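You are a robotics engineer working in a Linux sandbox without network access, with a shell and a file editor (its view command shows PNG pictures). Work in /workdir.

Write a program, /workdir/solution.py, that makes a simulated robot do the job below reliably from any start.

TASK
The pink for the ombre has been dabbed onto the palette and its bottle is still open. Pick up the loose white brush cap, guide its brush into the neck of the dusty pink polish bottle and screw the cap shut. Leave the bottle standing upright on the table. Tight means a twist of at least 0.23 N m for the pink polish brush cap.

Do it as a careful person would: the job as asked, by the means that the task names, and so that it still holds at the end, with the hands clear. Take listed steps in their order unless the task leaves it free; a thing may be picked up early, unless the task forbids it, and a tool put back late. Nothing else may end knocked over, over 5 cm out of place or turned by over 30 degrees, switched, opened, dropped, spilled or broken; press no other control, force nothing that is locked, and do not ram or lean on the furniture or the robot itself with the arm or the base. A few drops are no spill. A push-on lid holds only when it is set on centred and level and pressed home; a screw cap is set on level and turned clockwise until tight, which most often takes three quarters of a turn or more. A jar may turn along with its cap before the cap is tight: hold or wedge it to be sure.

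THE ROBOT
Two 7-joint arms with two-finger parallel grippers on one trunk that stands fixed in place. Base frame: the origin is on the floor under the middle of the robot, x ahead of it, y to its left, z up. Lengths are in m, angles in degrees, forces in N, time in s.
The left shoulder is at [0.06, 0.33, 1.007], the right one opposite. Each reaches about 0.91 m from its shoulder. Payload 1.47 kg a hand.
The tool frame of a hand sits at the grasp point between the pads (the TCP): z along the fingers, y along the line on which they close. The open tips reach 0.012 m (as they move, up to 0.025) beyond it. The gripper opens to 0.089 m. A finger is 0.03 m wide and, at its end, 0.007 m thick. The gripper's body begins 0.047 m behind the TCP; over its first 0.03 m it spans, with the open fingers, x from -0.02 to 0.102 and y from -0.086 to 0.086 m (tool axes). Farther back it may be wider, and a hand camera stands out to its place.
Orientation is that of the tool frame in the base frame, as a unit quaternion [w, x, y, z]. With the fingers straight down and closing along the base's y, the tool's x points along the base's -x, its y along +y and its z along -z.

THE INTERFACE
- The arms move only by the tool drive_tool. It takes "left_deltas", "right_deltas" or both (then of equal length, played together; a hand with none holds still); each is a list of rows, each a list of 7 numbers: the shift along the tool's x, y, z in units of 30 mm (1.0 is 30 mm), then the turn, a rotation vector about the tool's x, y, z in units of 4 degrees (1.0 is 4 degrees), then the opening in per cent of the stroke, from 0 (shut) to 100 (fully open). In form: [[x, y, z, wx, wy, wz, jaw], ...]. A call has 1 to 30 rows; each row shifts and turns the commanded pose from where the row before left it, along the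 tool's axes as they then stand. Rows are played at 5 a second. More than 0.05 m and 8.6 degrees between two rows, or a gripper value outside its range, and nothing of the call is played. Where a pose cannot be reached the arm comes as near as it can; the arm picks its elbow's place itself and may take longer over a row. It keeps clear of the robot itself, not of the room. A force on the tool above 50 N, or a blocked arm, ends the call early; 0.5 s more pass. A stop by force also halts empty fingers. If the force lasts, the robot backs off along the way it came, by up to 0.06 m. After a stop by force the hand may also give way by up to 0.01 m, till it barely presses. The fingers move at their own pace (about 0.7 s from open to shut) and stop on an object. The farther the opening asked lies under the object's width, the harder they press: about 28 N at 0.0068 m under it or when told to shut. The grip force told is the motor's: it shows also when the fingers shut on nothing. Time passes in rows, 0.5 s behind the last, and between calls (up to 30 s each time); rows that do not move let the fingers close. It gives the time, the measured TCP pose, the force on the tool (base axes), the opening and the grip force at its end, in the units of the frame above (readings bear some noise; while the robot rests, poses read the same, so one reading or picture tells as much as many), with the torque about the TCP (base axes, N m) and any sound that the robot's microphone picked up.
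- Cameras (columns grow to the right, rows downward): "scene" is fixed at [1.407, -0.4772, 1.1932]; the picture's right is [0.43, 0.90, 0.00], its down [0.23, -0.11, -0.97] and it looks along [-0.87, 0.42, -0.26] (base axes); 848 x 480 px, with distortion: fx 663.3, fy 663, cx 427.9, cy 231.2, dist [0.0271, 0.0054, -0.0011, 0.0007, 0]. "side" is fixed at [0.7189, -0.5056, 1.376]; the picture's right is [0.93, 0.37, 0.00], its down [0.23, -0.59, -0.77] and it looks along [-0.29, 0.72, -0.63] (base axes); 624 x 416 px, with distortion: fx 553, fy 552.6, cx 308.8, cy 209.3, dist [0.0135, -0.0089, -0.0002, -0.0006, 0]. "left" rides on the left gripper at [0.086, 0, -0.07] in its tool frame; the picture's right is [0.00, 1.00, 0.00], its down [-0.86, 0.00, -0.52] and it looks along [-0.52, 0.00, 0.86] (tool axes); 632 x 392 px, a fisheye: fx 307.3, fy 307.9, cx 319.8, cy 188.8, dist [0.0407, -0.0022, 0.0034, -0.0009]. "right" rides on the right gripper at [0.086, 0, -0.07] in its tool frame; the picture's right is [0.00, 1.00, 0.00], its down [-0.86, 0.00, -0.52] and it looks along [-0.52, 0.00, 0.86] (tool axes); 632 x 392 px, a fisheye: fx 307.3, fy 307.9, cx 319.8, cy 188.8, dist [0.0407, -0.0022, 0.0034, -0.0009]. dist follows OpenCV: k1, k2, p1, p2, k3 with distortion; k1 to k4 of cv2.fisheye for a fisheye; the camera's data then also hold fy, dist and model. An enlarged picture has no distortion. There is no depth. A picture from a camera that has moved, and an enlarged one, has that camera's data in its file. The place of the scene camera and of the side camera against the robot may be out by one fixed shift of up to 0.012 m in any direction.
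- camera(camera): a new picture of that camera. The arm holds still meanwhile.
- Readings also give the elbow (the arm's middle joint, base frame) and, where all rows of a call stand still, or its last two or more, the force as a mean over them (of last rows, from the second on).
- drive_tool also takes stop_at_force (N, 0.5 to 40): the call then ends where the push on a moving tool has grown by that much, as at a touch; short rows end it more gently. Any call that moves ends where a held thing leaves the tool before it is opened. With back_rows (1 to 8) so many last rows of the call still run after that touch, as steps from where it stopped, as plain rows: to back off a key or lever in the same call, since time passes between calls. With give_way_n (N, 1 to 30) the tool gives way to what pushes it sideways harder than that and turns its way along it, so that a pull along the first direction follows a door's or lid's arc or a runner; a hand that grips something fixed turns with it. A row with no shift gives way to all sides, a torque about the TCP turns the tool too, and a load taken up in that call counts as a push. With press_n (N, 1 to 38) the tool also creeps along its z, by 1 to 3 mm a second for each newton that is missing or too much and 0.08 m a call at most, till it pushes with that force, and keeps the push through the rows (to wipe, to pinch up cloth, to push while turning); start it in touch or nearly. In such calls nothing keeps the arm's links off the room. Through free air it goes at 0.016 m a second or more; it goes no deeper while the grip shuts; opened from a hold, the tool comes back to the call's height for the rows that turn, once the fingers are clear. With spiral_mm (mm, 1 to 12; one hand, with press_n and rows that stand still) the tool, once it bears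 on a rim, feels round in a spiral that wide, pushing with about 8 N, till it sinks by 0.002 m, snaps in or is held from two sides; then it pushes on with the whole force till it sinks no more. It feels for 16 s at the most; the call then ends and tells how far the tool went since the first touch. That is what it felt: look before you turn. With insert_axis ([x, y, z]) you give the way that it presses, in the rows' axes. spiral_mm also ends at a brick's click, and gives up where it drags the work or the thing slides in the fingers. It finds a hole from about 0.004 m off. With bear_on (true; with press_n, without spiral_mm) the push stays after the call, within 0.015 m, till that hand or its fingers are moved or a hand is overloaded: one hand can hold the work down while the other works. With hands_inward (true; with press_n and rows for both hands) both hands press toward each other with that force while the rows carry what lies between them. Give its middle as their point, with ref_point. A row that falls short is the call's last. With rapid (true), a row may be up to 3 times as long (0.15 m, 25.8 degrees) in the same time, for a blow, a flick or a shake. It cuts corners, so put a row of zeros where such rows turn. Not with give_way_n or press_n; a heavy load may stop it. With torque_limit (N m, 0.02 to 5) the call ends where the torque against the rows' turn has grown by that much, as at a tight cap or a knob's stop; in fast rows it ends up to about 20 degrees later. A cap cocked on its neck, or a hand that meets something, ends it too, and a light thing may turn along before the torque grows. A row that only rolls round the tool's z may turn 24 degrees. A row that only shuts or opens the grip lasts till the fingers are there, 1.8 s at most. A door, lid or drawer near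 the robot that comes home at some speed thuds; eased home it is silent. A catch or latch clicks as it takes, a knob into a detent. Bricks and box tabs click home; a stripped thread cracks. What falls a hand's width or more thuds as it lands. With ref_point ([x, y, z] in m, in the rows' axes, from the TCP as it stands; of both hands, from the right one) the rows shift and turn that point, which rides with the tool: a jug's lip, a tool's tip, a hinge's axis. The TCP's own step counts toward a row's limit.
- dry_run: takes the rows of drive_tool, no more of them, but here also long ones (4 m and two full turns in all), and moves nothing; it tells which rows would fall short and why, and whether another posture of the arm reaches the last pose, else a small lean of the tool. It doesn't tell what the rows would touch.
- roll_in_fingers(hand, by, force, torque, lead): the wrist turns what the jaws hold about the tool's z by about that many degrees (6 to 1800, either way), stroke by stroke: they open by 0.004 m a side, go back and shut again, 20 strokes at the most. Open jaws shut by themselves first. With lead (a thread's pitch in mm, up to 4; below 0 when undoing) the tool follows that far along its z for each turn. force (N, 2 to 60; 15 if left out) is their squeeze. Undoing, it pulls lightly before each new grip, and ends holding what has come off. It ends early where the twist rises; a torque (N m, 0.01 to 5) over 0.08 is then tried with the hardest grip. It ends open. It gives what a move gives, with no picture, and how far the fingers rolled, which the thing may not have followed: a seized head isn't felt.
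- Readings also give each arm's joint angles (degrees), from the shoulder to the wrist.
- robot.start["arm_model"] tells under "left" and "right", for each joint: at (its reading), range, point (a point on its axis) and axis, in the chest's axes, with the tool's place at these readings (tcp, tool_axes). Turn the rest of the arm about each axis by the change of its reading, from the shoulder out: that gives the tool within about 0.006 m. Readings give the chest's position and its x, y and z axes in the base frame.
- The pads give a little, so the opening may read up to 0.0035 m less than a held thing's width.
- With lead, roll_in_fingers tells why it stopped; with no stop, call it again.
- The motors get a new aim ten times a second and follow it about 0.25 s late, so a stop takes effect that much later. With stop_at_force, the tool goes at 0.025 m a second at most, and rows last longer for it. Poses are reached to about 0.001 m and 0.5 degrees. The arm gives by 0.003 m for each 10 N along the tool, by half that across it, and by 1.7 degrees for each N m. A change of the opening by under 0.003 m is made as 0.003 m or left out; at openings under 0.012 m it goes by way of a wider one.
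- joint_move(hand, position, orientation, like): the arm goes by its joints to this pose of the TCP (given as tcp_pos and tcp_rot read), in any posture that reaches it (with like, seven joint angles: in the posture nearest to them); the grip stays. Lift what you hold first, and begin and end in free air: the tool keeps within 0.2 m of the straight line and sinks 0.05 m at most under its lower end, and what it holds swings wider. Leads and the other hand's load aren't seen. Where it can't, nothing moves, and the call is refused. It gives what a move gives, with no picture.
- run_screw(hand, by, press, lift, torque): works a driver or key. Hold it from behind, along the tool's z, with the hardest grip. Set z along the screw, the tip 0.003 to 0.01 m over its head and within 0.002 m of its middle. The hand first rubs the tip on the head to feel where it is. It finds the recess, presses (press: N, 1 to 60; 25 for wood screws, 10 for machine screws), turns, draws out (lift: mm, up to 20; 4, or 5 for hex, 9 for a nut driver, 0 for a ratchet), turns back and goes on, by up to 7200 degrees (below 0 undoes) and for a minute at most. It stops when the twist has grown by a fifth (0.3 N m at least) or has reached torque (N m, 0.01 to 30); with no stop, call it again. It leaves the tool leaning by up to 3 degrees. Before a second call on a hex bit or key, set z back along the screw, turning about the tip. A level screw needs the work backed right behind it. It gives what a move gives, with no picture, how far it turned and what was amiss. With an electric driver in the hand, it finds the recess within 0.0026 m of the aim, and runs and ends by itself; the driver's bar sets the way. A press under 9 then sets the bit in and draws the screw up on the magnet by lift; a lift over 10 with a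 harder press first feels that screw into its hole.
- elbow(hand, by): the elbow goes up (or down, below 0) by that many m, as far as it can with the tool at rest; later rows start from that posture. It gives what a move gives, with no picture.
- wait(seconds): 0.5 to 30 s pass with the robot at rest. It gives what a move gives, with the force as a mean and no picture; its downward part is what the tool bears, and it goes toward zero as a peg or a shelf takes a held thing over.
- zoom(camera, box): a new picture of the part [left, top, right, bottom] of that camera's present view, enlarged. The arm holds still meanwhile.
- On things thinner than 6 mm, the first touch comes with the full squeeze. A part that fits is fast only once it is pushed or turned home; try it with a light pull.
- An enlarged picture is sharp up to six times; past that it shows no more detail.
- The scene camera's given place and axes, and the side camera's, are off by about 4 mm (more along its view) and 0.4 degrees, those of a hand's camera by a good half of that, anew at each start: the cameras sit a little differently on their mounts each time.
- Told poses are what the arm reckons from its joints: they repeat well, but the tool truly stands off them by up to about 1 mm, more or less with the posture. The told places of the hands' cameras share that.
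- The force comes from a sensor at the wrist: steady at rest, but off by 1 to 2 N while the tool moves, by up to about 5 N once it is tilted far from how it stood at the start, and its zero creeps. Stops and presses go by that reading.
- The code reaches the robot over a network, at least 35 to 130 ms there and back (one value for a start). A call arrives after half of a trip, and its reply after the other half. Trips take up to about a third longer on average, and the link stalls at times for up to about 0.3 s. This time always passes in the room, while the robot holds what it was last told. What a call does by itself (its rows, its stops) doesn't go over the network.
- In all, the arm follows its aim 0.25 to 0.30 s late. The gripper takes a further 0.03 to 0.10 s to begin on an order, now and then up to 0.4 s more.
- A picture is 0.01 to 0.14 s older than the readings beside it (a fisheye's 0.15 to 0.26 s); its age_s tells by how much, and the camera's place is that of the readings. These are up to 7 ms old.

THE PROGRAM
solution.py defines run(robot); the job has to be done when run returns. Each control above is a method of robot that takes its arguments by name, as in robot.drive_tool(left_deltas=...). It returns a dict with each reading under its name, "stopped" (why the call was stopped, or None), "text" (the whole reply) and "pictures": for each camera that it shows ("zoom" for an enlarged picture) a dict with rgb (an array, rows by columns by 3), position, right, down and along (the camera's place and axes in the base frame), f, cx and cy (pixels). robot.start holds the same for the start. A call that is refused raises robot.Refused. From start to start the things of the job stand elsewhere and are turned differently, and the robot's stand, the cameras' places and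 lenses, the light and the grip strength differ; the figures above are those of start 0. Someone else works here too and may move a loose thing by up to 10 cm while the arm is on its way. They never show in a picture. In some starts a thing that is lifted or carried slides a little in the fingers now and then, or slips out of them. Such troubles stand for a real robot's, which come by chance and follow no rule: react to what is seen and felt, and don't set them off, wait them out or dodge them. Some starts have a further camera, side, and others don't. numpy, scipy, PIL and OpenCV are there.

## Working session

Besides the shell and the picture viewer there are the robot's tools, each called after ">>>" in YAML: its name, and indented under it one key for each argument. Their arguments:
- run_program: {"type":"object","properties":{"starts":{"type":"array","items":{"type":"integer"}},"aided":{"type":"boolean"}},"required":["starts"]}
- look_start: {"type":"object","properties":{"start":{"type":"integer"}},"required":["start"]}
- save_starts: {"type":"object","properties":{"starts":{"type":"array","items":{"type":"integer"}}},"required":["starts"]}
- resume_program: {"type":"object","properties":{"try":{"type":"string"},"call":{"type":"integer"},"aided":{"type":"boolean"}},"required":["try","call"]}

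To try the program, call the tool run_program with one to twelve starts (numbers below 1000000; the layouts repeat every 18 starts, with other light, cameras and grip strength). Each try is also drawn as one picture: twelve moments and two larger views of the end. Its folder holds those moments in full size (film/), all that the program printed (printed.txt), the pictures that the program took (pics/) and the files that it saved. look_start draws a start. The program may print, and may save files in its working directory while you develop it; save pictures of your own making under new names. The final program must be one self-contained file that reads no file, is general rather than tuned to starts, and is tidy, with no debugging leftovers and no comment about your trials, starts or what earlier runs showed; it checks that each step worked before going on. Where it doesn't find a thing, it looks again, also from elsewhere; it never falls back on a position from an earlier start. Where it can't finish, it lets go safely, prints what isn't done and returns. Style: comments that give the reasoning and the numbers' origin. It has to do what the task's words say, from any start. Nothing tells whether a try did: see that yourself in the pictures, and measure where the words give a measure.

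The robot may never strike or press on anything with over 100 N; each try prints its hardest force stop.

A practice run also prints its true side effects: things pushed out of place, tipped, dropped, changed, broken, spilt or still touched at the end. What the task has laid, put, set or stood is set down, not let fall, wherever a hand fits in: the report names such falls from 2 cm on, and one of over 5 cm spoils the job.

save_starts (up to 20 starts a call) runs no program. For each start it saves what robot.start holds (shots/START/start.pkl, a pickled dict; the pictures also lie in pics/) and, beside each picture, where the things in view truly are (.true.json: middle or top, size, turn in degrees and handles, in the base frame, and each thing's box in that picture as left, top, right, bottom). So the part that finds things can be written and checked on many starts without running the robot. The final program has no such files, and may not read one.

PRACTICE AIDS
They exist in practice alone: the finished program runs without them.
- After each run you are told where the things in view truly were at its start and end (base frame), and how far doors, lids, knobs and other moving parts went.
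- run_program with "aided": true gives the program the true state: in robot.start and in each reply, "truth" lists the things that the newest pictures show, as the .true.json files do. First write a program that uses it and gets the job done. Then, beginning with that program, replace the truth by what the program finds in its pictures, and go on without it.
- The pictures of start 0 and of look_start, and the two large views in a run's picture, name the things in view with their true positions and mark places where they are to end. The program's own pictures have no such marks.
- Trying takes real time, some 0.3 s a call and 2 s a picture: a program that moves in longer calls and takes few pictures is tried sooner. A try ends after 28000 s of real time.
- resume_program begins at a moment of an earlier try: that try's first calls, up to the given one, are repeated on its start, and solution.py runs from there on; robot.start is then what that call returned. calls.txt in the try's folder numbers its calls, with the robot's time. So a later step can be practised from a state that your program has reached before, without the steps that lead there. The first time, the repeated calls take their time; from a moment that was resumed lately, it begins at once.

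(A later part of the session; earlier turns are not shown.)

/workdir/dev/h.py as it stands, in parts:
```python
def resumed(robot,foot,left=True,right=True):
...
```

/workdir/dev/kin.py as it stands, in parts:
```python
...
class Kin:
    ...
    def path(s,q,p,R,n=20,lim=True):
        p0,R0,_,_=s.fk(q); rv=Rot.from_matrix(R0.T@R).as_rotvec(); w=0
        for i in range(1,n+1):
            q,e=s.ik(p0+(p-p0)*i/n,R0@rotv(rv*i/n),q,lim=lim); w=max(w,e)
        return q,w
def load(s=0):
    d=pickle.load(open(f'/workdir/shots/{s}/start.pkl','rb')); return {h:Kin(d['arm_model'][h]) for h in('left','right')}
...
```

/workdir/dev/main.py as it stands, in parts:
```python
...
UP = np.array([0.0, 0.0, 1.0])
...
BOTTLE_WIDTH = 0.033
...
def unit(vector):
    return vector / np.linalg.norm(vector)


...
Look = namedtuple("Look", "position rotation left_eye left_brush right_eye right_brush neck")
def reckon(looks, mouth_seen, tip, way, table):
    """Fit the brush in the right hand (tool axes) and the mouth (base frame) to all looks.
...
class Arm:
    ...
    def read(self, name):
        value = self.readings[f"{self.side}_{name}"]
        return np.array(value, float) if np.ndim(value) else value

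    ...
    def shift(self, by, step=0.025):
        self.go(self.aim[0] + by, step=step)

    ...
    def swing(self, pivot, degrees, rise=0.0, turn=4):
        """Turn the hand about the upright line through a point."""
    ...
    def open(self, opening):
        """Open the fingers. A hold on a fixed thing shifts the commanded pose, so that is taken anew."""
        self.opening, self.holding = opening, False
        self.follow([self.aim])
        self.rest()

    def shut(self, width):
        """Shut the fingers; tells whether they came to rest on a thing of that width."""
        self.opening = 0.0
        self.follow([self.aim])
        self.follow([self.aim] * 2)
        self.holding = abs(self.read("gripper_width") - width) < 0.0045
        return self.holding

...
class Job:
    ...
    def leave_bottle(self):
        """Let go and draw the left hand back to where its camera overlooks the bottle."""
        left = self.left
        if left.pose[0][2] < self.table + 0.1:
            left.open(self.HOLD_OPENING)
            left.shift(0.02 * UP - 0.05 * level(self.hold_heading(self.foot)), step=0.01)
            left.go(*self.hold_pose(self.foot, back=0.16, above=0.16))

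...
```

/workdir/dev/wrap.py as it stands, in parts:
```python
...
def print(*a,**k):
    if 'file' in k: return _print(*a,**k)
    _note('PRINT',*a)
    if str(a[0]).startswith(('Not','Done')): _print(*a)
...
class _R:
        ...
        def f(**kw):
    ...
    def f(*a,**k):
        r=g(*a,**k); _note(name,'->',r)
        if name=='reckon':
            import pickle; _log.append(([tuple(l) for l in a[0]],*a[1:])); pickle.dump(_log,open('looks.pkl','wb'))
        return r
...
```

```bash
cd /workdir; cat dev/main.py | sed -n 800,1200p; cat dev/wrap.py; cat dev/h.py; cat dev/sum.py
```

```text
        self.leave_bottle()
        self.park(self.left)
        self.park(self.right)
        choices = [choice for _, choice in zip(range(failures + 1), self.laying_grasps())]
        if not choices:
            raise Trouble("the brush cap lies out of reach")
        grasp, final = choices[-1]
        arm = grasp.arm
        if self.grab_cap(*grasp):
            for pose in self.laying_poses(grasp, final):
                arm.go(*pose, step=0.02, turn=6)
            self.set_down(arm)
            way = grasp.sense * level(final)
            self.cap = self.laying_place() + CAP_RADIUS * UP + self.CAP_GRIP * way, way
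            laid = True
        else:
            laid = False
        self.park(arm)
        return laid

    def set_down(self, arm):
        """Lower what a hand holds till it touches, let go and raise the hand."""
        for _ in range(2):  # the force reads a little off in motion, so the first stop may be false
            if arm.pose[0][2] > self.table + 0.032:  # at rest, any grasp has the TCP under that
                arm.feel(np.append(arm.aim[0][:2], self.table + 0.02))
        arm.open(arm.read("gripper_width") + 0.0125)
        arm.shift(0.1 * UP)

    def take_cap(self):
        """Get the cap into the right hand with its brush hanging down, and the bottle into the left."""
        right, failures = self.right, 0
        for _ in range(10):
            self.cap = self.cap or self.search_cap()
            grasps = list(self.hanging_grasps())
            if failures >= 2 or not grasps:
                failures = 0 if self.lay_cap_handy(failures // 2) else failures + 1
                continue
            self.hold_bottle()
            if not self.grab_cap(*grasps[0]):
                failures += 1
                continue
            position, rotation = right.pose
            way = level(heading_of(rotation[:, 2]))
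            self.brush = (self.cap_middle() + self.CAP_GRIP * way - position) @ rotation * [1, 0, 1], way @ rotation
            right.shift(0.06 * UP, step=0.012)
            self.roll_hand(camera_up=False)
            return
        raise Trouble("the right hand did not get hold of the cap")

    def roll_hand(self, camera_up):
        """Roll the right hand by half a turn, in the sense its last joint allows, 10 cm over the table."""
        place = self.laying_place() + 0.1 * UP
        self.right.go(place, attitude(90, 45) @ turned(UP, 90))
        self.right.go(place, attitude(90, PICK_DIP if camera_up else HANG_DIP, camera_up))

    def lay_cap_back(self):
        """Lay the hanging cap on the table."""
        right = self.right
        right.go(np.append(self.laying_place()[:2], right.aim[0][2]), attitude(90, HANG_DIP, camera_up=False))
        self.roll_hand(camera_up=True)
        right.go(*self.grasp_pose(self.laying_place(), 90, PICK_DIP, above=0.07))
        self.set_down(right)
        self.cap, self.cap_hint = None, self.laying_place()

    # ---- into the bottle

    def stroke_heading(self):
        return self.right.bearing(self.foot) + STROKE_FROM

    def aim_heading(self):
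        """The hand cameras' lines of sight cross at 40 degrees, so between them they see any miss."""
        return self.hold_heading(self.foot) + 140

    def hanging_pose(self, tip, heading):
        """The right hand's pose that has the brush hang straight down with its tip at a point."""
        rotation = attitude(heading, HANG_DIP, camera_up=False)
        rotation = Rotation.align_vectors([-UP], [rotation @ self.brush[1]])[0].as_matrix() @ rotation
        return tip - rotation @ self.brush[0], rotation

    def look_at_brush(self):
        """See the brush with both hand cameras; a second, wider look allows for a slide in the fingers."""
        position, rotation = self.right.pose
        tip, way = position + rotation @ self.brush[0], rotation @ self.brush[1]
        for wider in (0.0, 0.02):
            left_view = self.left.look_at(tip - 0.005 * way, 0.02 + wider)
            right_view = self.right.look_at((tip + self.foot + 0.052 * UP) / 2, 0.036 + wider)
            by_left, by_right = held_brush_in(left_view, tip, way), held_brush_in(right_view, tip, way)
            if by_left and by_right:
                return Look(position, rotation, left_view.position, by_left, right_view.position, by_right,
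                            neck_in(right_view, self.foot))
        return None

    def aim_brush(self, mouth_seen):
        """Measure the brush's place in the fingers; gives the mouth as the right arm reckons it, or None.

        The first look has the brush well clear of the bottle. The second, from another heading,
        shows how the cameras sit. The last has it right over the mouth, where that matters
        least, yet so high that neither camera sees pink before pink.
        """
        looks, mouth = [], mouth_seen
        for heading, beyond in ((self.aim_heading(), 0.02), (self.stroke_heading(), 0.02), (self.aim_heading(), 0)):
            tip = mouth + beyond * level(self.hold_heading(self.foot)) + 0.02 * UP
            self.right.go(*self.hanging_pose(tip, heading))
            looks.append(self.look_at_brush())
            if looks[-1] is None:
                return None
            tip, way, mouth, misfit = reckon(looks, mouth_seen, *self.brush, self.table)
            if misfit > 4:  # the cap moved between the looks, or one of them saw something else
                return None
            self.brush = tip, way
            if self.brush_askew():
                return None
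        return mouth

    def brush_askew(self):
        """The hand makes up for a lean in its fingers, but at 15 degrees its camera would near the table."""
        return -UP @ attitude(0, HANG_DIP, camera_up=False) @ self.brush[1] < np.cos(np.radians(13))

    def set_cap_on(self, mouth):
        """Lower the brush through the mouth and the cap down the neck. Tells whether it is on the thread."""
        right = self.right
        position, rotation = self.hanging_pose(mouth + 0.005 * UP, self.aim_heading())
        right.go(position, rotation, step=0.006)
        right.settle(position)

        def rim_depth():
            return position[2] - right.pose[0][2] - 0.005 - CAP_RIM

        self.on_neck = True
        if not right.feel(right.aim[0] - (0.005 + CAP_RIM - 0.003) * UP, force=3):
            right.settle(np.append(position[:2], right.pose[0][2]))
            # The thread begins 7 mm down the neck, so by 16 mm the cap has to bear on something.
            if right.feel(right.aim[0] - 0.019 * UP, step=0.001):
                touch = rim_depth()
                # The bore has half a millimetre of play, so the rim may bear on the lip: feel it in.
                right.follow([right.aim] * 3, press_n=5, spiral_mm=2.5, insert_axis=[*map(float, -UP @ right.aim[1])])
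                right.aim = right.pose
                print("rim depth", touch, rim_depth())
                if rim_depth() - min(touch, 0) > 0.0045:
                    return True
        return not self.draw_brush_out(position[2] + 0.015)

    def draw_brush_out(self, height):
        """Raise the right hand to a height. Tells whether it got there; if not, the thread holds the cap."""
        self.on_neck = self.right.feel(np.append(self.right.aim[0][:2], height), force=5)
        if self.on_neck:  # the pull has lifted the bottle a little, so stand it down again
            self.right.open(self.CAP_OPENING)
            self.left.open(self.HOLD_OPENING)
            self.left.go(*self.hold_pose(self.foot), step=0.004)
            if not self.left.shut(BOTTLE_WIDTH):
                raise Trouble("the left hand lost the bottle")
        return not self.on_neck

    def take_cap_from_neck(self):
        """Take hold of a cap that sits loose in the bottle. Tells whether it was there."""
        right = self.right
        right.open(0.05)  # it may lean
        position, rotation = self.stroke_pose(self.foot)
        right.go(position + 0.02 * UP - 0.05 * rotation[:, 2], rotation)
        right.go(position + 0.004 * UP - 0.04 * rotation[:, 2])
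        if not right.feel(position + 0.004 * UP) and right.shut(2 * CAP_RADIUS):
            position, rotation = right.pose
            self.brush = (self.foot + (RIM_HEIGHT + 0.004 - CAP_RIM) * UP - position) @ rotation, -UP @ rotation
            return True
        self.leave_cap()
        return False

    def insert_brush(self, mouth_seen):
        """With the brush hanging: aim it and set the cap on. Gives a point of the thread's axis, or None."""
        for _ in range(4):
            mouth = self.aim_brush(mouth_seen)
            if mouth is not None and self.set_cap_on(mouth):
                return mouth
            if self.brush_askew():
                break
        self.lay_cap_back()  # to take it anew
        return None

    # ---- turning

    def stroke_pose(self, axis):
        """Where a stroke begins. The cap's axis crosses the fingers' middle line 6 mm behind their
        tips and 19 mm over its rim: that puts 18 mm of it between the pads, and their low corners
        some 7 mm over the left hand's fingers."""
        rotation = attitude(self.stroke_heading(), HANG_DIP, camera_up=False)
        point = np.append(axis[:2], self.table + RIM_HEIGHT + 0.019)
        return point - rotation[:, 2] * (tip_reach(2 * CAP_RADIUS) - 0.006), rotation

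    def twist(self):
        """The clockwise twist on the bottle, with the sensor's zero error still in it."""
        return -self.left.twist_about(self.foot)

    def grip_for_stroke(self, axis):
        """Let go of the cap, swing back and grip it again. Gives the sensor's zero, read meanwhile."""
        right = self.right
        position, rotation = self.stroke_pose(axis)
        right.open(self.CAP_OPENING)
        zeros = [self.twist()]
        back = wrapped(self.stroke_heading() - heading_of(right.aim[1][:, 2]))
        right.swing(axis, back, rise=position[2] - right.aim[0][2], turn=8)
        zeros.append(self.twist())
        right.rest()
        zeros.append(self.twist())
        right.go(position, rotation, step=0.004)
        zeros.append(self.twist())
        if not right.shut(2 * CAP_RADIUS):
            raise Slipped("the cap is no longer on the bottle")
        return np.mean(zeros)

    def stroke(self, axis, at_seat):
        """One clockwise stroke. Gives its turn, its last twist and whether that ended it."""
        zero, turn, twists = self.grip_for_stroke(axis), 0, []
        while turn < STROKE_FROM - STROKE_TO:
            # At the seat the twist grows by 0.014 N m a degree, so even a long step can't overshoot.
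            step = min(3 if at_seat else 12, STROKE_FROM - STROKE_TO - turn)
            self.right.swing(axis, -step, rise=-PITCH * step / 360)
            turn += step
            twists.append(self.twist() - zero)
            print("twist", turn, round(twists[-1], 3), self.left.read("ft_force"), self.right.read("ft_force"))
            at_seat = at_seat or twists[-1] > SEAT_TWIST
            # Under a weak grip the pads slip short of the aim; a mean of six readings needs less margin.
            if twists[-1] > TWIST_AIM or sum(twists[-6:]) / 6 > TIGHT + 0.03:
                return turn, twists[-1], True
        return turn, twists[-1], False

    def screw_cap(self, axis):
        """Turn the cap till it is tight, and again from a fresh grip to be sure. Tells whether it got so."""
        total, twist, firm_strokes = 0, 0.0, 0
        while firm_strokes < 2 and total < 750:  # the thread takes 455 degrees
            turn, twist, firm = self.stroke(axis, at_seat=twist > SEAT_TWIST)
            total += turn
            firm_strokes = firm_strokes + 1 if firm else 0
        print("total", total, twist, firm_strokes)
        return firm_strokes == 2

    def leave_cap(self):
        right = self.right
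        right.open(0.045)
        self.on_neck = False
        right.shift(-0.05 * right.aim[1][:, 2], step=0.01)
        right.go(self.laying_place() + 0.16 * UP, attitude(90, HANG_DIP, camera_up=False))

    # ---- all of it

    def put_cap_on(self):
        """From wherever the cap is, bring it onto the thread. Gives a point of that one's axis, or None."""
        self.hold_bottle()
        if self.right.camera_down and self.find_mouth() is None and self.take_cap_from_neck():
            if not self.draw_brush_out(self.right.aim[0][2] + 0.06):
                return self.foot
            self.right.shift(0.025 * level(self.hold_heading(self.foot)))
        else:
            self.take_cap()
        mouth_seen = self.find_mouth()
        return self.insert_brush(self.foot + BOTTLE_HEIGHT * UP if mouth_seen is None else mouth_seen)

    def recover(self):
        """After the cap has slipped away: note where that was, and draw the empty hand back."""
        holder = min((self.left, self.right), key=lambda arm: arm.read("gripper_width"))
        self.cap, self.cap_hint, self.on_neck = None, np.append(holder.pose[0][:2], self.table), False
        holder.opening = self.CAP_OPENING
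        holder.shift(-0.08 * holder.aim[1][:, 2])

    def close_bottle(self):
        for _ in range(6):
            try:
                axis = self.put_cap_on()
                if axis is not None:
                    self.capped = self.screw_cap(axis)
                    self.leave_cap()
                    if self.capped:
                        return
            except Slipped:
                self.recover()
        raise Trouble("the cap could not be screwed on")

    def do(self):
        self.foot = bottle_in_any([View(picture) for picture in self.robot.start["pictures"].values()])
        self.take_bottle()
        home = self.foot
        self.close_bottle()
        self.hold_bottle(home)
        self.leave_bottle()
        if self.see_bottle(0.06) is None:
            self.foot = self.search_bottle()
            self.left.go(*self.hold_pose(self.foot, back=0.09, above=0.13))
            if self.see_bottle(0.13) is None:
                raise Trouble("the closed bottle was not seen standing on the table")

    def let_go(self):
        """After trouble: set down whatever is held and draw the hands back, each step as far as it goes."""
        quietly = suppress(Trouble, self.robot.Refused)
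        with quietly:
            if self.on_neck:
                self.leave_cap()
            elif self.right.holding and self.right.camera_down:
                self.lay_cap_back()
        for arm in (self.right, self.left):
            with quietly:
                if arm.holding:
                    self.set_down(arm)
            with quietly:
                if self.foot is not None and arm.pose[0][2] < self.foot[2] + 0.1:
                    arm.open(max(arm.opening, self.CAP_OPENING))
                    arm.shift(0.1 * UP)


def run(robot):
    job = Job(robot)
    try:
        job.do()
    except (Trouble, robot.Refused) as trouble:
        job.let_go()
        print("Not done:", trouble)
    else:
        print("Done: the cap is tight and the bottle stands upright.")


# ======== dev logging only
import functools, sys
np.set_printoptions(suppress=True,precision=4,linewidth=200)
_T={}; _log=[]
def _note(*a):
    with open('dev.log','a') as f: print(*a,file=f)
_print=print
def print(*a,**k):
    if 'file' in k: return _print(*a,**k)
    _note('PRINT',*a)
    if str(a[0]).startswith(('Not','Done')): _print(*a)
def _truth():
    return ' '.join(f"{k.split()[-1]}={_T[k]['centre']} yaw {_T[k].get('yaw')} tilt {_T[k].get('tilt')}" for k in ('pink polish bottle','pink polish brush cap') if k in _T)
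class _R:
    def __init__(s,r): s.r=r; s.start=r.start; s.Refused=r.Refused; s.n=0; s.see(r.start)
    def see(s,d):
        for t in d.get('truth',[]) or []: _T[t['name']]=t
    def __getattr__(s,k):
        def f(**kw):
            d=getattr(s.r,k)(**kw); s.n+=(k!='dry_run'); s.see(d)
            if k=='drive_tool':
                h='left' if 'left_deltas' in kw else 'right'
                extra=[l for l in d['text'].split('\n') if not l.startswith(('left','right','chest','t:'))]
                _note(f"  #{s.n} t={d['t']} {h} n={len(kw[h+'_deltas'])} p={d[h+'_tcp_pos']} F={d[h+'_ft_force']} w={d[h+'_gripper_width']} g={d[h+'_grasp_force']} q={np.round(d[h+'_joint angles']).astype(int)}",*extra)
            elif k in('zoom','camera'): _note(f"  #{s.n} {k} {kw.get('camera')} {_truth()}")
            else: _note(f"  #{s.n} {k} {d['text'][:200]!r}")
            return d
        return f
def _w(name):
    g=globals()[name]
    @functools.wraps(g)
    def f(*a,**k):
        r=g(*a,**k); _note(name,'->',r)
        if name=='reckon':
            import pickle; _log.append(([tuple(l) for l in a[0]],*a[1:])); pickle.dump(_log,open('looks.pkl','wb'))
        return r
    globals()[name]=f
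for _n in ('bottle_in_any','mouth_in','neck_in','lying_cap_in','held_brush_in','reckon'): _w(_n)
def _wm(name):
    g=getattr(Job,name)
    def f(s,*a,**k):
        _note('>',name,*[getattr(x,'side',x) for x in a])
        try: r=g(s,*a,**k)
        except Trouble as e: _note('<',name,'TROUBLE',e); raise
        _note('<',name,'' if name=='look_at_brush' else r,'foot',s.foot); return r
    setattr(Job,name,f)
for _n,_v in list(vars(Job).items()):
    if callable(_v) and not isinstance(_v,staticmethod) and not _n.startswith('_') and not _n.endswith('_pose') and _n not in ('hold_heading','stroke_heading','aim_heading','twist','brush_askew','cap_middle','laying_place','laying_poses','work_place','foot_in_hand','twists','lookouts','hanging_grasps','laying_grasps'): _wm(_n)
_run=run
def run(robot): _run(_R(robot))

def resumed(robot,foot,left=True,right=True):
    r=_R(robot)
    robot.start["pictures"]={k:robot.camera(camera=k)["pictures"][k] for k in ("left","right")}
    job=Job(r); job.foot=job.home=np.array(foot)
    for arm,h in ((job.left,left),(job.right,right)):
        if h: arm.opening=0.0; arm.holding=True
    def look(n):
        job.left.look_at(job.foot+0.05*UP,0.05); _print(n,_truth(),job.right.pose[0],job.right.read("ft_force"),job.left.pose[0],job.left.read("ft_force"))
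    return job,look
import sys,glob,re,numpy as np
for run in sorted(glob.glob(f'/workdir/runs/{sys.argv[1]}*')):
    try: log=open(run+'/dev.log').read()
    except FileNotFoundError: print(run,'no log'); continue
    n=lambda k: len(re.findall(r'^> '+k+r'\b',log,re.M))
    t=re.findall(r't=([\d.]+)',log)[-1]
    depth=[(round(float(a)*1000,1),round(float(b)*1000,1)) for a,b in re.findall(r'PRINT rim depth (\S+) (\S+)',log)]
    went=[np.round(np.array(eval(x))*1000,1).tolist() for x in re.findall(r'first touch: (\[.*?\])',log)]
    tw=re.findall(r'PRINT twist (\S+) (\S+) \[(.*?)\] \[(.*?)\]',log)
    F=np.array([[float(v) for v in x[2].split()] for x in tw]) if tw else np.zeros((1,3))
    T=np.array([float(x[1]) for x in tw]) if tw else np.zeros(1)
    mis=[round(float(x),1) for x in re.findall(r'reckon.*float64\((.*?)\)',log)]
    g=[float(x) for x in re.findall(r'g=([\d.]+)',log)]
    print(run[14:],f't={t} g={np.median([x for x in g if x>10] or [0]):.0f}',' '.join(f'{k}={n(k)}' for k in ('take_bottle','straddle','search_bottle','carry_bottle','search_cap','grab_cap','lay_cap_handy','aim_brush','set_cap_on','draw_brush_out','take_cap_from_neck','lay_cap_back','recover','screw_cap') if n(k)>(k in('take_bottle','straddle','search_cap','grab_cap','aim_brush','set_cap_on','screw_cap'))))
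    print('    misfit',mis,'depth',depth,'went',went,'Frange',np.round(np.ptp(F,axis=0),1),'early max',round(T[:30].max(),2),'peak',T.max(),re.findall(r'PRINT total (.*)',log),re.findall(r'PRINT (Not.*)',log),re.findall(r'TROUBLE (.*)',log)[:1])
```

```bash
cd /workdir; python3 dev/sum.py 021; for s in 20 29 38 49; do echo == $s; grep -E "yaw|^> (carry|screw|leave_cap|hold_bottle|set_cap_on)|PRINT total" runs/021_start$s/dev.log | sed -E 's/ cap=.*//' | uniq -f3 | cut -c1-140; done
```

```text
021_start20 t=239.8 g=27 carry_bottle=2
    misfit [0.7, 2.2, 3.5] depth [(-1.8, 4.7)] went [[-1.8, 1.6, -6.6]] Frange [4.3 4.4 1.3] early max 0.06 peak 0.419 ['480 0.41883525560225204 2'] [] []
021_start25 t=396.5 g=28 take_bottle=3 straddle=3 carry_bottle=2 search_cap=3 grab_cap=5 lay_cap_handy=2 recover=2
    misfit [1.0, 2.3, 2.3] depth [(6.2, 5.9)] went [[-0.1, 0.8, 0.0]] Frange [2.7 2.6 1.7] early max 0.07 peak 0.427 ['459 0.42727098516952483 2'] [] ['the right hand lost what it held']
021_start29 t=242.9 g=28 carry_bottle=2
    misfit [0.3, 1.7, 3.8] depth [(-0.6, 6.2)] went [[-0.6, 3.1, -6.6]] Frange [4.2 4.4 1.2] early max 0.05 peak 0.367 ['471 0.3666446132345009 2'] [] []
021_start30 t=268.5 g=28 carry_bottle=2 search_cap=2 grab_cap=2 recover=1
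    misfit [0.2, 1.9, 2.1] depth [(10.9, 11.0)] went [[-0.1, 1.6, -0.2]] Frange [3.5 2.5 1. ] early max 0.13 peak 0.333 ['453 0.33342014002934867 2'] [] ['the right hand lost what it held']
021_start32 t=226.6 g=24 carry_bottle=2
    misfit [1.0, 1.4, 2.0] depth [(0.1, 6.8)] went [[-1.3, 2.2, -6.6]] Frange [5.6 2.8 0.7] early max 0.04 peak 0.368 ['453 0.36433507904314927 2'] [] []
021_start38 t=253.5 g=28 carry_bottle=2 search_cap=2 grab_cap=2 recover=1
    misfit [0.7, 2.1, 3.3] depth [(1.0, 7.7)] went [[-0.5, 2.7, -6.5]] Frange [3.8 3.4 1.3] early max 0.07 peak 0.41 ['462 0.4104582738215484 2'] [] ['the right hand lost what it held']
021_start41 t=213.9 g=28 
    misfit [0.9, 1.2, 1.7] depth [(5.7, 6.2)] went [[-0.1, 1.5, -0.2]] Frange [2.9 2.3 2.2] early max 0.06 peak 0.349 ['453 0.3416852204666356 2'] [] []
021_start46 t=225.2 g=28 
    misfit [0.8, 1.9, 3.0] depth [(9.7, 9.7)] went [[0.3, 1.3, 0.0]] Frange [3.5 2.2 1.5] early max 0.08 peak 0.401 ['456 0.40057687647276363 2'] [] []
021_start49 t=237.8 g=28 carry_bottle=2
    misfit [0.7, 1.8, 2.3] depth [(0.5, 7.0)] went [[-0.1, 3.1, -6.6]] Frange [4.1 3.6 0.5] early max 0.05 peak 0.399 ['465 0.39948121804717485 2'] [] []
021_start55 t=218.9 g=28 carry_bottle=2
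    misfit [0.8, 1.9, 2.4] depth [(0.7, 7.4)] went [[-0.7, 1.6, -6.6]] Frange [3.4 2.7 0.6] early max 0.06 peak 0.323 ['444 0.3109167322055645 2'] [] []
== 20
  #3 zoom left bottle=[0.809, 0.013, 0.787] yaw 57.0 tilt 0
> hold_bottle
> carry_bottle [0.63   0.04   0.7599]
  #18 zoom left bottle=[0.63, 0.04, 0.787] yaw 53.0 tilt 0
  #23 zoom right bottle=[0.63, 0.04, 0.788] yaw 53.0 tilt 0
> hold_bottle
  #25 zoom right bottle=[0.63, 0.04, 0.788] yaw 53.0 tilt 0
> set_cap_on [0.6307 0.0403 0.8137]
PRINT total 480 0.41883525560225204 2
> leave_cap
> hold_bottle [0.8087 0.0124 0.7599]
  #193 zoom left bottle=[0.805, 0.018, 0.787] yaw 38.0 tilt 0
== 29
  #3 zoom left bottle=[0.695, 0.155, 0.787] yaw 135.0 tilt 0
> hold_bottle
> carry_bottle [0.63   0.04   0.7599]
  #18 zoom left bottle=[0.629, 0.042, 0.787] yaw 123.0 tilt 0
  #23 zoom right bottle=[0.629, 0.043, 0.788] yaw 122.0 tilt 0
> hold_bottle
  #25 zoom right bottle=[0.629, 0.043, 0.788] yaw 122.0 tilt 0
> set_cap_on [0.6292 0.0428 0.815 ]
PRINT total 471 0.3666446132345009 2
> leave_cap
> hold_bottle [0.697  0.1546 0.7599]
  #190 zoom left bottle=[0.7, 0.152, 0.787] yaw 115.0 tilt 0
  #198 zoom left bottle=[0.7, 0.153, 0.787] yaw 115.0 tilt 0
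== 38
  #3 zoom left bottle=[0.809, 0.013, 0.787] yaw 57.0 tilt 0
> hold_bottle
> carry_bottle [0.63   0.04   0.7599]
  #18 zoom left bottle=[0.632, 0.034, 0.787] yaw 66.0 tilt 0
  #23 zoom right bottle=[0.635, 0.037, 0.788] yaw 70.0 tilt 0
> hold_bottle
  #25 zoom right bottle=[0.635, 0.037, 0.788] yaw 70.0 tilt 0
> hold_bottle
  #36 zoom right bottle=[0.635, 0.036, 0.788] yaw 70.0 tilt 0
> hold_bottle
  #38 zoom right bottle=[0.635, 0.037, 0.788] yaw 70.0 tilt 0
> set_cap_on [0.6345 0.0374 0.815 ]
PRINT total 462 0.4104582738215484 2
> leave_cap
> hold_bottle [0.8106 0.0176 0.7599]
  #195 zoom left bottle=[0.813, 0.017, 0.787] yaw 74.0 tilt 0
  #203 zoom left bottle=[0.815, 0.019, 0.787] yaw 74.0 tilt 0
== 49
  #3 zoom left bottle=[0.78, 0.192, 0.787] yaw 169.0 tilt 0
> hold_bottle
> carry_bottle [0.63   0.04   0.7594]
  #18 zoom left bottle=[0.63, 0.04, 0.787] yaw 152.0 tilt 0
  #23 zoom right bottle=[0.628, 0.04, 0.788] yaw 151.0 tilt 0
> hold_bottle
  #25 zoom right bottle=[0.628, 0.04, 0.788] yaw 151.0 tilt 0
> set_cap_on [0.6274 0.0397 0.8146]
PRINT total 465 0.39948121804717485 2
> leave_cap
> hold_bottle [0.78   0.1895 0.7594]
  #188 zoom left bottle=[0.778, 0.193, 0.787] yaw 158.0 tilt 0
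  #196 zoom left bottle=[0.777, 0.192, 0.787] yaw 157.0 tilt 0
```

```bash
cd /workdir; for s in 20 29 49 25 55; do echo == $s; grep -E "PRINT twist" runs/021_start$s/dev.log | awk '{printf "%s:%s ", $3,$4}' | tail -c 330; echo; done; sed -n '/carry_bottle \[0.63/,/< hold_bottle/p' runs/021_start38/dev.log | cut -c1-220; python3 - <<'E'
import pickle,glob
d=pickle.load(open('/workdir/shots/0/start.pkl','rb')) if glob.glob('/workdir/shots/0/start.pkl') else None
import json
print(open(glob.glob('/workdir/shots/0/pics/*scene*.true.json')[0]).read()[:1800])
E
```

```text
== 20
48:0.039 12:0.026 24:-0.015 36:-0.003 48:0.017 12:-0.011 24:0.018 36:0.039 48:0.007 12:-0.021 24:0.007 36:0.006 48:0.022 12:0.005 24:0.022 36:0.005 48:-0.019 12:0.006 24:-0.014 36:0.02 48:0.115 3:0.185 6:0.223 9:0.25 12:0.107 15:0.137 18:0.237 21:0.278 24:0.279 27:0.283 30:0.276 33:0.249 3:0.22 6:0.198 9:0.273 12:0.182 15:0.419 
== 29
.003 24:0.004 36:-0.02 48:0.026 12:-0.003 24:-0.009 36:-0.019 48:-0.015 12:0.013 24:-0.01 36:0.006 48:0.016 12:-0.014 24:-0.014 36:-0.019 48:-0.001 12:0.001 24:-0.023 36:-0.024 48:0.023 12:0.009 24:0.016 36:0.009 48:0.168 3:0.25 6:0.277 9:0.29 12:0.279 15:0.183 18:0.29 3:0.252 6:0.267 9:0.112 12:0.103 15:0.197 18:0.298 21:0.367 
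== 49
6 36:-0.002 48:0.037 12:0.019 24:0.011 36:0.001 48:0.032 12:0.014 24:0.029 36:0.004 48:0.002 12:0.008 24:0.016 36:0.054 48:0.032 12:0.035 24:0.022 36:0.054 48:0.032 12:0.021 24:0.037 36:0.022 48:0.009 12:0.019 24:0.031 36:0.039 48:0.147 3:0.176 6:0.166 9:0.243 12:0.278 15:0.292 18:0.3 21:0.169 24:0.189 27:0.228 30:0.315 3:0.399 
== 25
.01 24:0.045 36:-0.029 48:0.028 12:-0.025 24:-0.004 36:-0.076 48:-0.04 12:0.017 24:-0.026 36:0.044 48:0.048 12:-0.051 24:-0.027 36:-0.057 48:-0.077 12:-0.015 24:0.032 36:-0.0 48:-0.02 12:0.024 24:0.07 36:0.07 48:0.052 12:0.031 24:0.032 36:0.025 48:0.184 3:0.291 6:0.272 9:0.262 12:0.232 15:0.23 18:0.129 21:0.243 24:0.382 3:0.427 
== 55
8 48:0.027 12:0.0 24:0.009 36:0.001 48:-0.003 12:0.033 24:-0.007 36:0.04 48:0.009 12:0.012 24:0.014 36:-0.001 48:0.023 12:0.049 24:0.038 36:0.008 48:-0.008 12:0.008 24:0.013 36:0.016 48:0.022 12:0.005 24:0.008 36:0.057 48:0.061 12:0.012 24:0.003 36:0.03 48:-0.013 12:0.023 24:0.0 36:0.012 48:0.149 3:0.205 6:0.281 9:0.323 3:0.311 
> carry_bottle [0.63   0.04   0.7599]
  #13 t=21.5 left n=4 p=[0.8029, 0.0269, 0.7986] F=[0.5, -0.3, -0.4] w=0.0335 g=27.7 q=[  28   63  -18   69  117   42 -122]
  #14 t=25.4 left n=16 p=[0.6226, 0.0494, 0.7992] F=[1.3, 0.1, 2.7] w=0.0316 g=28.2 q=[  31   35  -14  117  128   50 -149]
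  #15 t=26.6 left n=11 p=[0.6216, 0.0494, 0.7991] F=[0.0, 0.1, 2.1] w=0.0316 g=28.0 q=[  31   35  -14  117  128   50 -149] stopped in row 3 (left hand): the force on the tool changed by as much as was asked; the commande
  #16 t=27.7 left n=1 p=[0.6231, 0.0499, 0.7988] F=[0.1, -0.2, 0.2] w=0.0595 g=0.1 q=[  31   35  -14  117  127   50 -148]
  #17 t=28.6 left n=1 p=[0.6231, 0.0499, 0.7989] F=[0.3, -0.1, 0.2] w=0.0595 g=0.0 q=[  31   35  -14  117  127   50 -148]
< carry_bottle None foot [0.6298 0.0398 0.7599]
> close_on_bottle
> see_bottle 0.04
  #18 zoom left bottle=[0.632, 0.034, 0.787] yaw 66.0 tilt 0 cap=[0.66, -0.215, 0.772] yaw 90.0 tilt 91
< see_bottle [0.6336 0.0382 0.7599] foot [0.6298 0.0398 0.7599]
  #19 t=30.2 left n=4 p=[0.6269, 0.0477, 0.7866] F=[0.2, -0.2, 0.2] w=0.0595 g=0.1 q=[  31   37  -14  115  127   50 -149]
  #20 t=31.4 left n=1 p=[0.6272, 0.0485, 0.7867] F=[0.1, -0.1, 0.2] w=0.0319 g=28.2 q=[  31   37  -14  115  127   50 -149]
  #21 t=32.5 left n=2 p=[0.6271, 0.0482, 0.7867] F=[0.1, -0.2, 0.2] w=0.0319 g=27.8 q=[  31   37  -14  115  127   50 -149]
< close_on_bottle True foot [0.6337 0.0381 0.7599]
< hold_bottle None foot [0.6337 0.0381 0.7599]
{"time_s": 0.0, "things": [{"name": "pink polish bottle", "centre": [0.561, 0.102, 0.787], "size": [0.032, 0.034, 0.055], "yaw": 25.0, "tilt": 0, "foot_top_z": [0.76, 0.815], "box": [517, 294, 537, 330]}, {"name": "pink polish brush cap", "centre": [0.71, -0.165, 0.772], "size": [0.024, 0.024, 0.067], "yaw": 90.0, "tilt": 91, "foot_top_z": [0.759, 0.784], "box": [389, 388, 440, 411]}, {"name": "red nail tip", "centre": [0.775, 0.244, 0.79], "size": [0.033, 0.012, 0.004], "yaw": -170.0, "tilt": 1, "foot_top_z": [0.788, 0.793]}, {"name": "ombre sponge", "centre": [0.77, -0.175, 0.768], "corners": [[0.799, -0.185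, 0.767], [0.791, -0.153, 0.767], [0.74, -0.165, 0.769], [0.749, -0.198, 0.775]], "top_z": 0.776, "box": [403, 405, 456, 444]}, {"name": "tip stand", "centre": [0.78, 0.245, 0.775], "size": [0.032, 0.032, 0.03], "yaw": -170.0, "tilt": 0, "foot_top_z": [0.76, 0.79]}, {"name": "dotting tool", "centre": [0.723, 0.39, 0.764], "size": [0.009, 0.009, 0.13], "yaw": 179.0, "tilt": 90, "foot_top_z": [0.759, 0.77], "box": [716, 321, 766, 336]}]}
```

```bash
cd /workdir; grep -n -A12 "PRINT total" runs/021_start41/dev.log | cut -c1-200; tail -20 runs/021_start41/calls.txt | cut -c1-160; cat dev/mk.sh
```

```text
317:PRINT total 453 0.3416852204666356 2
318-< screw_cap True foot [0.5429 0.0791 0.7606]
319-> leave_cap
320-  #163 t=203.6 right n=1 p=[0.548, 0.0711, 0.8404] F=[-0.1, -0.2, -0.1] w=0.0445 g=0.1 q=[ 54  48 -39  84  70  79  56]
321-  #164 t=204.4 right n=1 p=[0.5479, 0.071, 0.8403] F=[-0.2, -0.2, -0.3] w=0.0445 g=0.1 q=[ 54  48 -39  84  70  79  56]
322-  #165 t=206.2 right n=6 p=[0.5626, 0.0424, 0.8795] F=[-0.4, 0.0, -0.2] w=0.0445 g=0.0 q=[ 51  44 -40  83  67  83  57]
323-  #166 t=208.0 right n=6 p=[0.6192, -0.0709, 0.9207] F=[-0.3, -0.1, 0.0] w=0.0445 g=0.0 q=[ 52  35 -51  97  72  74  66]
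324-< leave_cap None foot [0.5429 0.0791 0.7606]
325-< close_bottle None foot [0.5429 0.0791 0.7606]
326-> hold_bottle [0.5429 0.0791 0.7606]
327-< hold_bottle None foot [0.5429 0.0791 0.7606]
328-> leave_bottle
329-  #167 t=209.2 left n=1 p=[0.5363, 0.0889, 0.7867] F=[0.0, -0.3, -0.3] w=0.0599 g=0.0 q=[  40   27  -26  136  130   59 -156]
154 193.4 s drive_tool
155 194.2 s drive_tool
156 195.2 s drive_tool
157 195.9 s drive_tool
158 196.9 s drive_tool
159 197.7 s drive_tool
160 198.5 s drive_tool
161 200.1 s drive_tool
162 201.1 s drive_tool
163 201.8 s drive_tool
164 202.6 s drive_tool
165 203.6 s drive_tool
166 204.4 s drive_tool
167 206.2 s drive_tool
168 208.0 s drive_tool
169 209.2 s drive_tool
170 209.9 s drive_tool
171 211.7 s drive_tool
172 213.9 s drive_tool
173 214.0 s zoom
cd /workdir; cat dev/main.py dev/wrap.py > solution.py; python3 -m py_compile solution.py
```

```bash
cd /workdir; cat > dev/t2.py <<'E'

def run(robot):
    job,look=resumed(robot,[0.5429,0.0791,0.7606],right=False)
    job.table=0.7606
    L=job.left
    look('a')
    for k in range(2):
        L.shift(0.002*UP)
        L.swing(job.foot,24)
        L.shift(-0.002*UP)
        L.open(0.06)
        L.swing(job.foot,-24)
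        L.shut(BOTTLE_WIDTH)
        look('b')
    job.leave_bottle()
    look('c')
E
cat dev/main.py dev/wrap.py dev/h.py dev/t2.py > solution.py
```

```text
(no output)
```

>>> resume_program:
  try: "021_start41"
  call: 168
  aided: true

```text
start 41: the program ran to its end; ended at 234 s after 26 calls; force stops 0; side effects: none; picture: runs/022_start41/film.png
truly, at the start (base frame, m): pink polish bottle middle [0.543, 0.081, 0.787], turned 145.0 degrees
truly, at the end (base frame, m): pink polish bottle middle [0.542, 0.082, 0.787], turned -171.0 degrees; pink polish brush cap middle [0.542, 0.082, 0.803], turned 47.0 degrees; ombre sponge middle [0.77, -0.125, 0.768]; acrylic palette middle [0.8, 0.004, 0.764], turned -82.0 degrees; top gel brush cap middle [0.925, -0.105, 0.803], turned -82.0 degrees; top gel bottle middle [0.925, -0.105, 0.787], turned -82.0 degrees; filter drawer middle [0.858, -0.32, 0.802], slid to -0.0 (shut 0.0, open 0.132); red nail tip middle [0.775, 0.294, 0.79], turned -170.0 degrees; base gel brush cap middle [0.975, -0.035, 0.803], turned -102.0 degrees; pleated filter middle [0.873, -0.32, 0.806], turned -90.0 degrees; pump dish middle [0.985, -0.155, 0.856], slid to -0.0 (shut 0.0, open 0.006); tip stand middle [0.78, 0.295, 0.775], turned -170.0 degrees; pump head middle [0.985, -0.155, 0.807], turned -90.0 degrees; base gel bottle middle [0.975, -0.035, 0.787], turned -102.0 degrees; bare nail tip middle [0.963, 0.067, 0.801], turned 175.0 degrees; remover pump bottle middle [0.985, -0.155, 0.802], turned -90.0 degrees
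truly, parts that move: filter drawer slides from 0 (shut) to 132 (open) mm: -0 at the start, -0 to -0 on the way, -0 at the end; collector switch slides from 0 (shut) to 16 (open) mm: 0 at the start, 0 to 0 on the way, 0 at the end; sanding band turns from 0 (shut) to 360 (open) degrees: -0 at the start, -0 to -0 on the way, -0 at the end; file speed ring turns from 0 (shut) to 120 (open) degrees: 60 at the start, 60 to 60 on the way, 60 at the end; pump dish slides from 0 (shut) to 6 (open) mm: -0 at the start, -0 to -0 on the way, -0 at the end
a bottle=[0.542, 0.081, 0.788] yaw 141.0 tilt 1 cap=[0.542, 0.081, 0.803] yaw -1.0 tilt 1 [ 0.6192 -0.0707  0.9209] [-0.3 -0.1  0. ] [0.5363 0.0891 0.7867] [-0.4 -0.2 -0.2]
b bottle=[0.542, 0.082, 0.788] yaw 166.0 tilt 0 cap=[0.542, 0.082, 0.803] yaw 23.0 tilt 0 [ 0.6194 -0.0705  0.9208] [-0.1 -0.3 -0.1] [0.5368 0.0899 0.7867] [-0.2 -0.3  0.2]
b bottle=[0.542, 0.082, 0.788] yaw -171.0 tilt 0 cap=[0.542, 0.082, 0.803] yaw 47.0 tilt 0 [ 0.6193 -0.0705  0.9208] [-0.2 -0.2 -0.1] [0.5365 0.0907 0.7871] [-0.1 -0.7 -0.1]
c bottle=[0.542, 0.082, 0.787] yaw -171.0 tilt 0 cap=[0.542, 0.082, 0.803] yaw 47.0 tilt 0 [ 0.6193 -0.0706  0.9208] [-0.3 -0.3  0. ] [0.4491 0.2241 0.9466] [-0.4 -0.5 -0.1]
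```

```bash
cd /workdir; cat > dev/res.py <<'E'
import sys,glob,pickle,numpy as np,re
sys.path.insert(0,'/workdir/dev')
import main as M
np.set_printoptions(suppress=True,precision=1,linewidth=220)
orig=M.least_squares
last={}
def ls(*a,**k):
    r=orig(*a,**k); last['r']=r; return r
M.least_squares=ls
for run in sorted(glob.glob('/workdir/runs/021_*')+glob.glob('/workdir/runs/020_*')+glob.glob('/workdir/runs/018_*')):
    try: L=pickle.load(open(run+'/looks.pkl','rb'))
    except Exception as e: continue
    a=L[-1]
    looks=[M.Look(*l) for l in a[0]]
    tip,way,mouth,mis=M.reckon(looks,*a[1:])
    r=last['r']; f=r.fun
    names=['le']*3+['re']*3+['n']+['end']*3+['dir']*3+['ey','dy','mz']+['m']*3+['ms']*3
    for i,l in enumerate(looks):
        names+=[f'w{i}']*3+[f'Lp{i}']*3+[f'Ld{i}']+[f'Rp{i}']*3+[f'Rd{i}']+([f'neck{i}'] if l.neck is not None else [])
    o=np.argsort(-np.abs(f))[:5]
    went=re.findall(r'first touch: (\[.*?\])',open(run+'/dev.log').read())
    print(run[14:],[(names[k],round(f[k],1)) for k in o].__repr__().replace('np.float64',''),'le',r.x[9:12]*1000,'re',r.x[12:15]*1000,went)
E
python3 dev/res.py
```

```text
021_start20 [('Rp0', (3.5)), ('Rp2', (-2.7)), ('Rp2', (-1.7)), ('le', (1.2)), ('neck1', (1.2))] le [-0.   1.5  3.7] re [-1.6  1.3  0. ] ['[-0.0018, 0.0016, -0.0066]']
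021_start25 [('Rp0', (2.3)), ('Rp0', (1.7)), ('neck1', (-1.5)), ('Lp0', (1.4)), ('w0', (-1.4))] le [-1.6 -0.6  2.1] re [-2.  -1.   1.4] ['[-0.0001, 0.0008, 0.0]']
021_start29 [('Rp2', (-3.8)), ('Rp0', (3.6)), ('Rp2', (-2.6)), ('Rp0', (1.8)), ('w0', (-1.5))] le [ 0.1 -1.7 -2.3] re [-1.6  0.9  1.5] ['[-0.0006, 0.0031, -0.0066]']
021_start30 [('Rp1', (-2.1)), ('Rp1', (-1.7)), ('Rp2', (1.7)), ('w0', (-1.6)), ('ey', (1.5))] le [-0.8 -2.5 -2.7] re [-1.   1.2  0.9] ['[-0.0001, 0.0016, -0.0002]']
021_start32 [('Rp2', (2.0)), ('Rp1', (-1.5)), ('neck1', (1.4)), ('Rd0', (-1.4)), ('Lp1', (1.0))] le [ 1.5 -2.1 -1.5] re [-2.   0.4 -0.8] ['[-0.0013, 0.0022, -0.0066]']
021_start38 [('Rp0', (3.3)), ('Rp2', (-2.4)), ('Ld1', (2.0)), ('Rp0', (1.4)), ('Rp1', (-1.2))] le [-1.9 -3.3  2.6] re [-0.2  0.1  1.5] ['[-0.0005, 0.0027, -0.0065]']
021_start41 [('neck1', (1.7)), ('re', (-1.4)), ('Rp0', (1.4)), ('mz', (-1.3)), ('Lp1', (-1.2))] le [0.1 2.4 1.3] re [-2.8  1.  -2.1] ['[-0.0001, 0.0015, -0.0002]']
021_start46 [('Rp2', (3.0)), ('Rp0', (-2.8)), ('Rp1', (-1.9)), ('le', (-1.7)), ('Rp0', (1.7))] le [ 0.3 -5.2 -0.1] re [-1.3 -0.7  0.6] ['[0.0003, 0.0013, 0.0]']
021_start49 [('Rp1', (2.3)), ('Rp0', (-1.2)), ('Rp0', (-1.2)), ('Rp2', (-1.1)), ('Rd0', (-1.1))] le [ 0.7  0.5 -2.2] re [-0.8 -0.2 -0.1] ['[-0.0001, 0.0031, -0.0066]']
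021_start55 [('Rp1', (-2.4)), ('Rp2', (-1.6)), ('le', (-1.3)), ('Rp2', (1.3)), ('w0', (-1.2))] le [-1.  -2.5 -4. ] re [-2.1 -0.7  0.5] ['[-0.0007, 0.0016, -0.0066]']
```

```bash
cd /workdir; cat > dev/res2.py <<'E'
import sys,glob,pickle,numpy as np,re
sys.path.insert(0,'/workdir/dev')
import main as M
np.set_printoptions(suppress=True,precision=2,linewidth=220)
for run in sorted(glob.glob('/workdir/runs/021_*')):
    L=pickle.load(open(run+'/looks.pkl','rb'))
    a=L[-1]
    looks=[M.Look(*l) for l in a[0]]
    tip,way,mouth,mis=M.reckon(looks,*a[1:])
    out=[]
    for l in looks:
        eye=(l.right_eye-l.position)@l.rotation
        ray=M.unit((l.right_brush[0]-l.right_eye)@l.rotation)
        d=np.linalg.norm(tip-eye); r0=M.unit(tip-eye)
        side=M.unit(np.cross(r0,way)); up=np.cross(side,r0)
        out.append(np.array([ray@side,ray@up])*d*1000)
    out=np.array(out); print(run[14:],(out-out.mean(0)).tolist().__repr__()[:0],np.round(out-out.mean(0),2).tolist(), 'd',round(d,3))
E
python3 dev/res2.py; grep -n "zoom right" runs/021_start29/dev.log | tail -3; ls runs/021_start29/pics | grep png | tail -14
```

```text
021_start20  [[0.23, -0.71], [0.11, 0.19], [-0.34, 0.52]] d 0.14
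021_start25  [[0.43, -0.33], [-0.33, 0.13], [-0.1, 0.2]] d 0.141
021_start29  [[0.48, -0.72], [0.03, -0.03], [-0.51, 0.75]] d 0.142
021_start30  [[0.03, -0.21], [-0.23, 0.54], [0.2, -0.33]] d 0.146
021_start32  [[0.04, 0.09], [0.08, 0.33], [-0.12, -0.41]] d 0.141
021_start38  [[0.36, -0.65], [-0.21, 0.17], [-0.14, 0.48]] d 0.141
021_start41  [[0.09, -0.29], [0.09, 0.18], [-0.18, 0.11]] d 0.142
021_start46  [[0.33, 0.64], [-0.44, -0.01], [0.11, -0.63]] d 0.141
021_start49  [[-0.26, 0.22], [0.5, -0.04], [-0.24, -0.18]] d 0.142
021_start55  [[0.24, -0.24], [0.05, 0.53], [-0.29, -0.29]] d 0.141
87:  #38 zoom right bottle=[0.629, 0.043, 0.788] yaw 122.0 tilt 0 cap=[0.64, 0.028, 0.866] yaw 84.0 tilt 1
96:  #41 zoom right bottle=[0.629, 0.043, 0.788] yaw 122.0 tilt 0 cap=[0.641, 0.026, 0.867] yaw 117.0 tilt 2
105:  #44 zoom right bottle=[0.629, 0.043, 0.788] yaw 122.0 tilt 0 cap=[0.629, 0.043, 0.866] yaw 83.0 tilt 2
011_zoom.png
022_zoom.png
028_zoom.png
032_zoom.png
034_zoom.png
045_zoom.png
047_zoom.png
048_zoom.png
050_zoom.png
051_zoom.png
054_zoom.png
055_zoom.png
222_zoom.png
231_zoom.png
```

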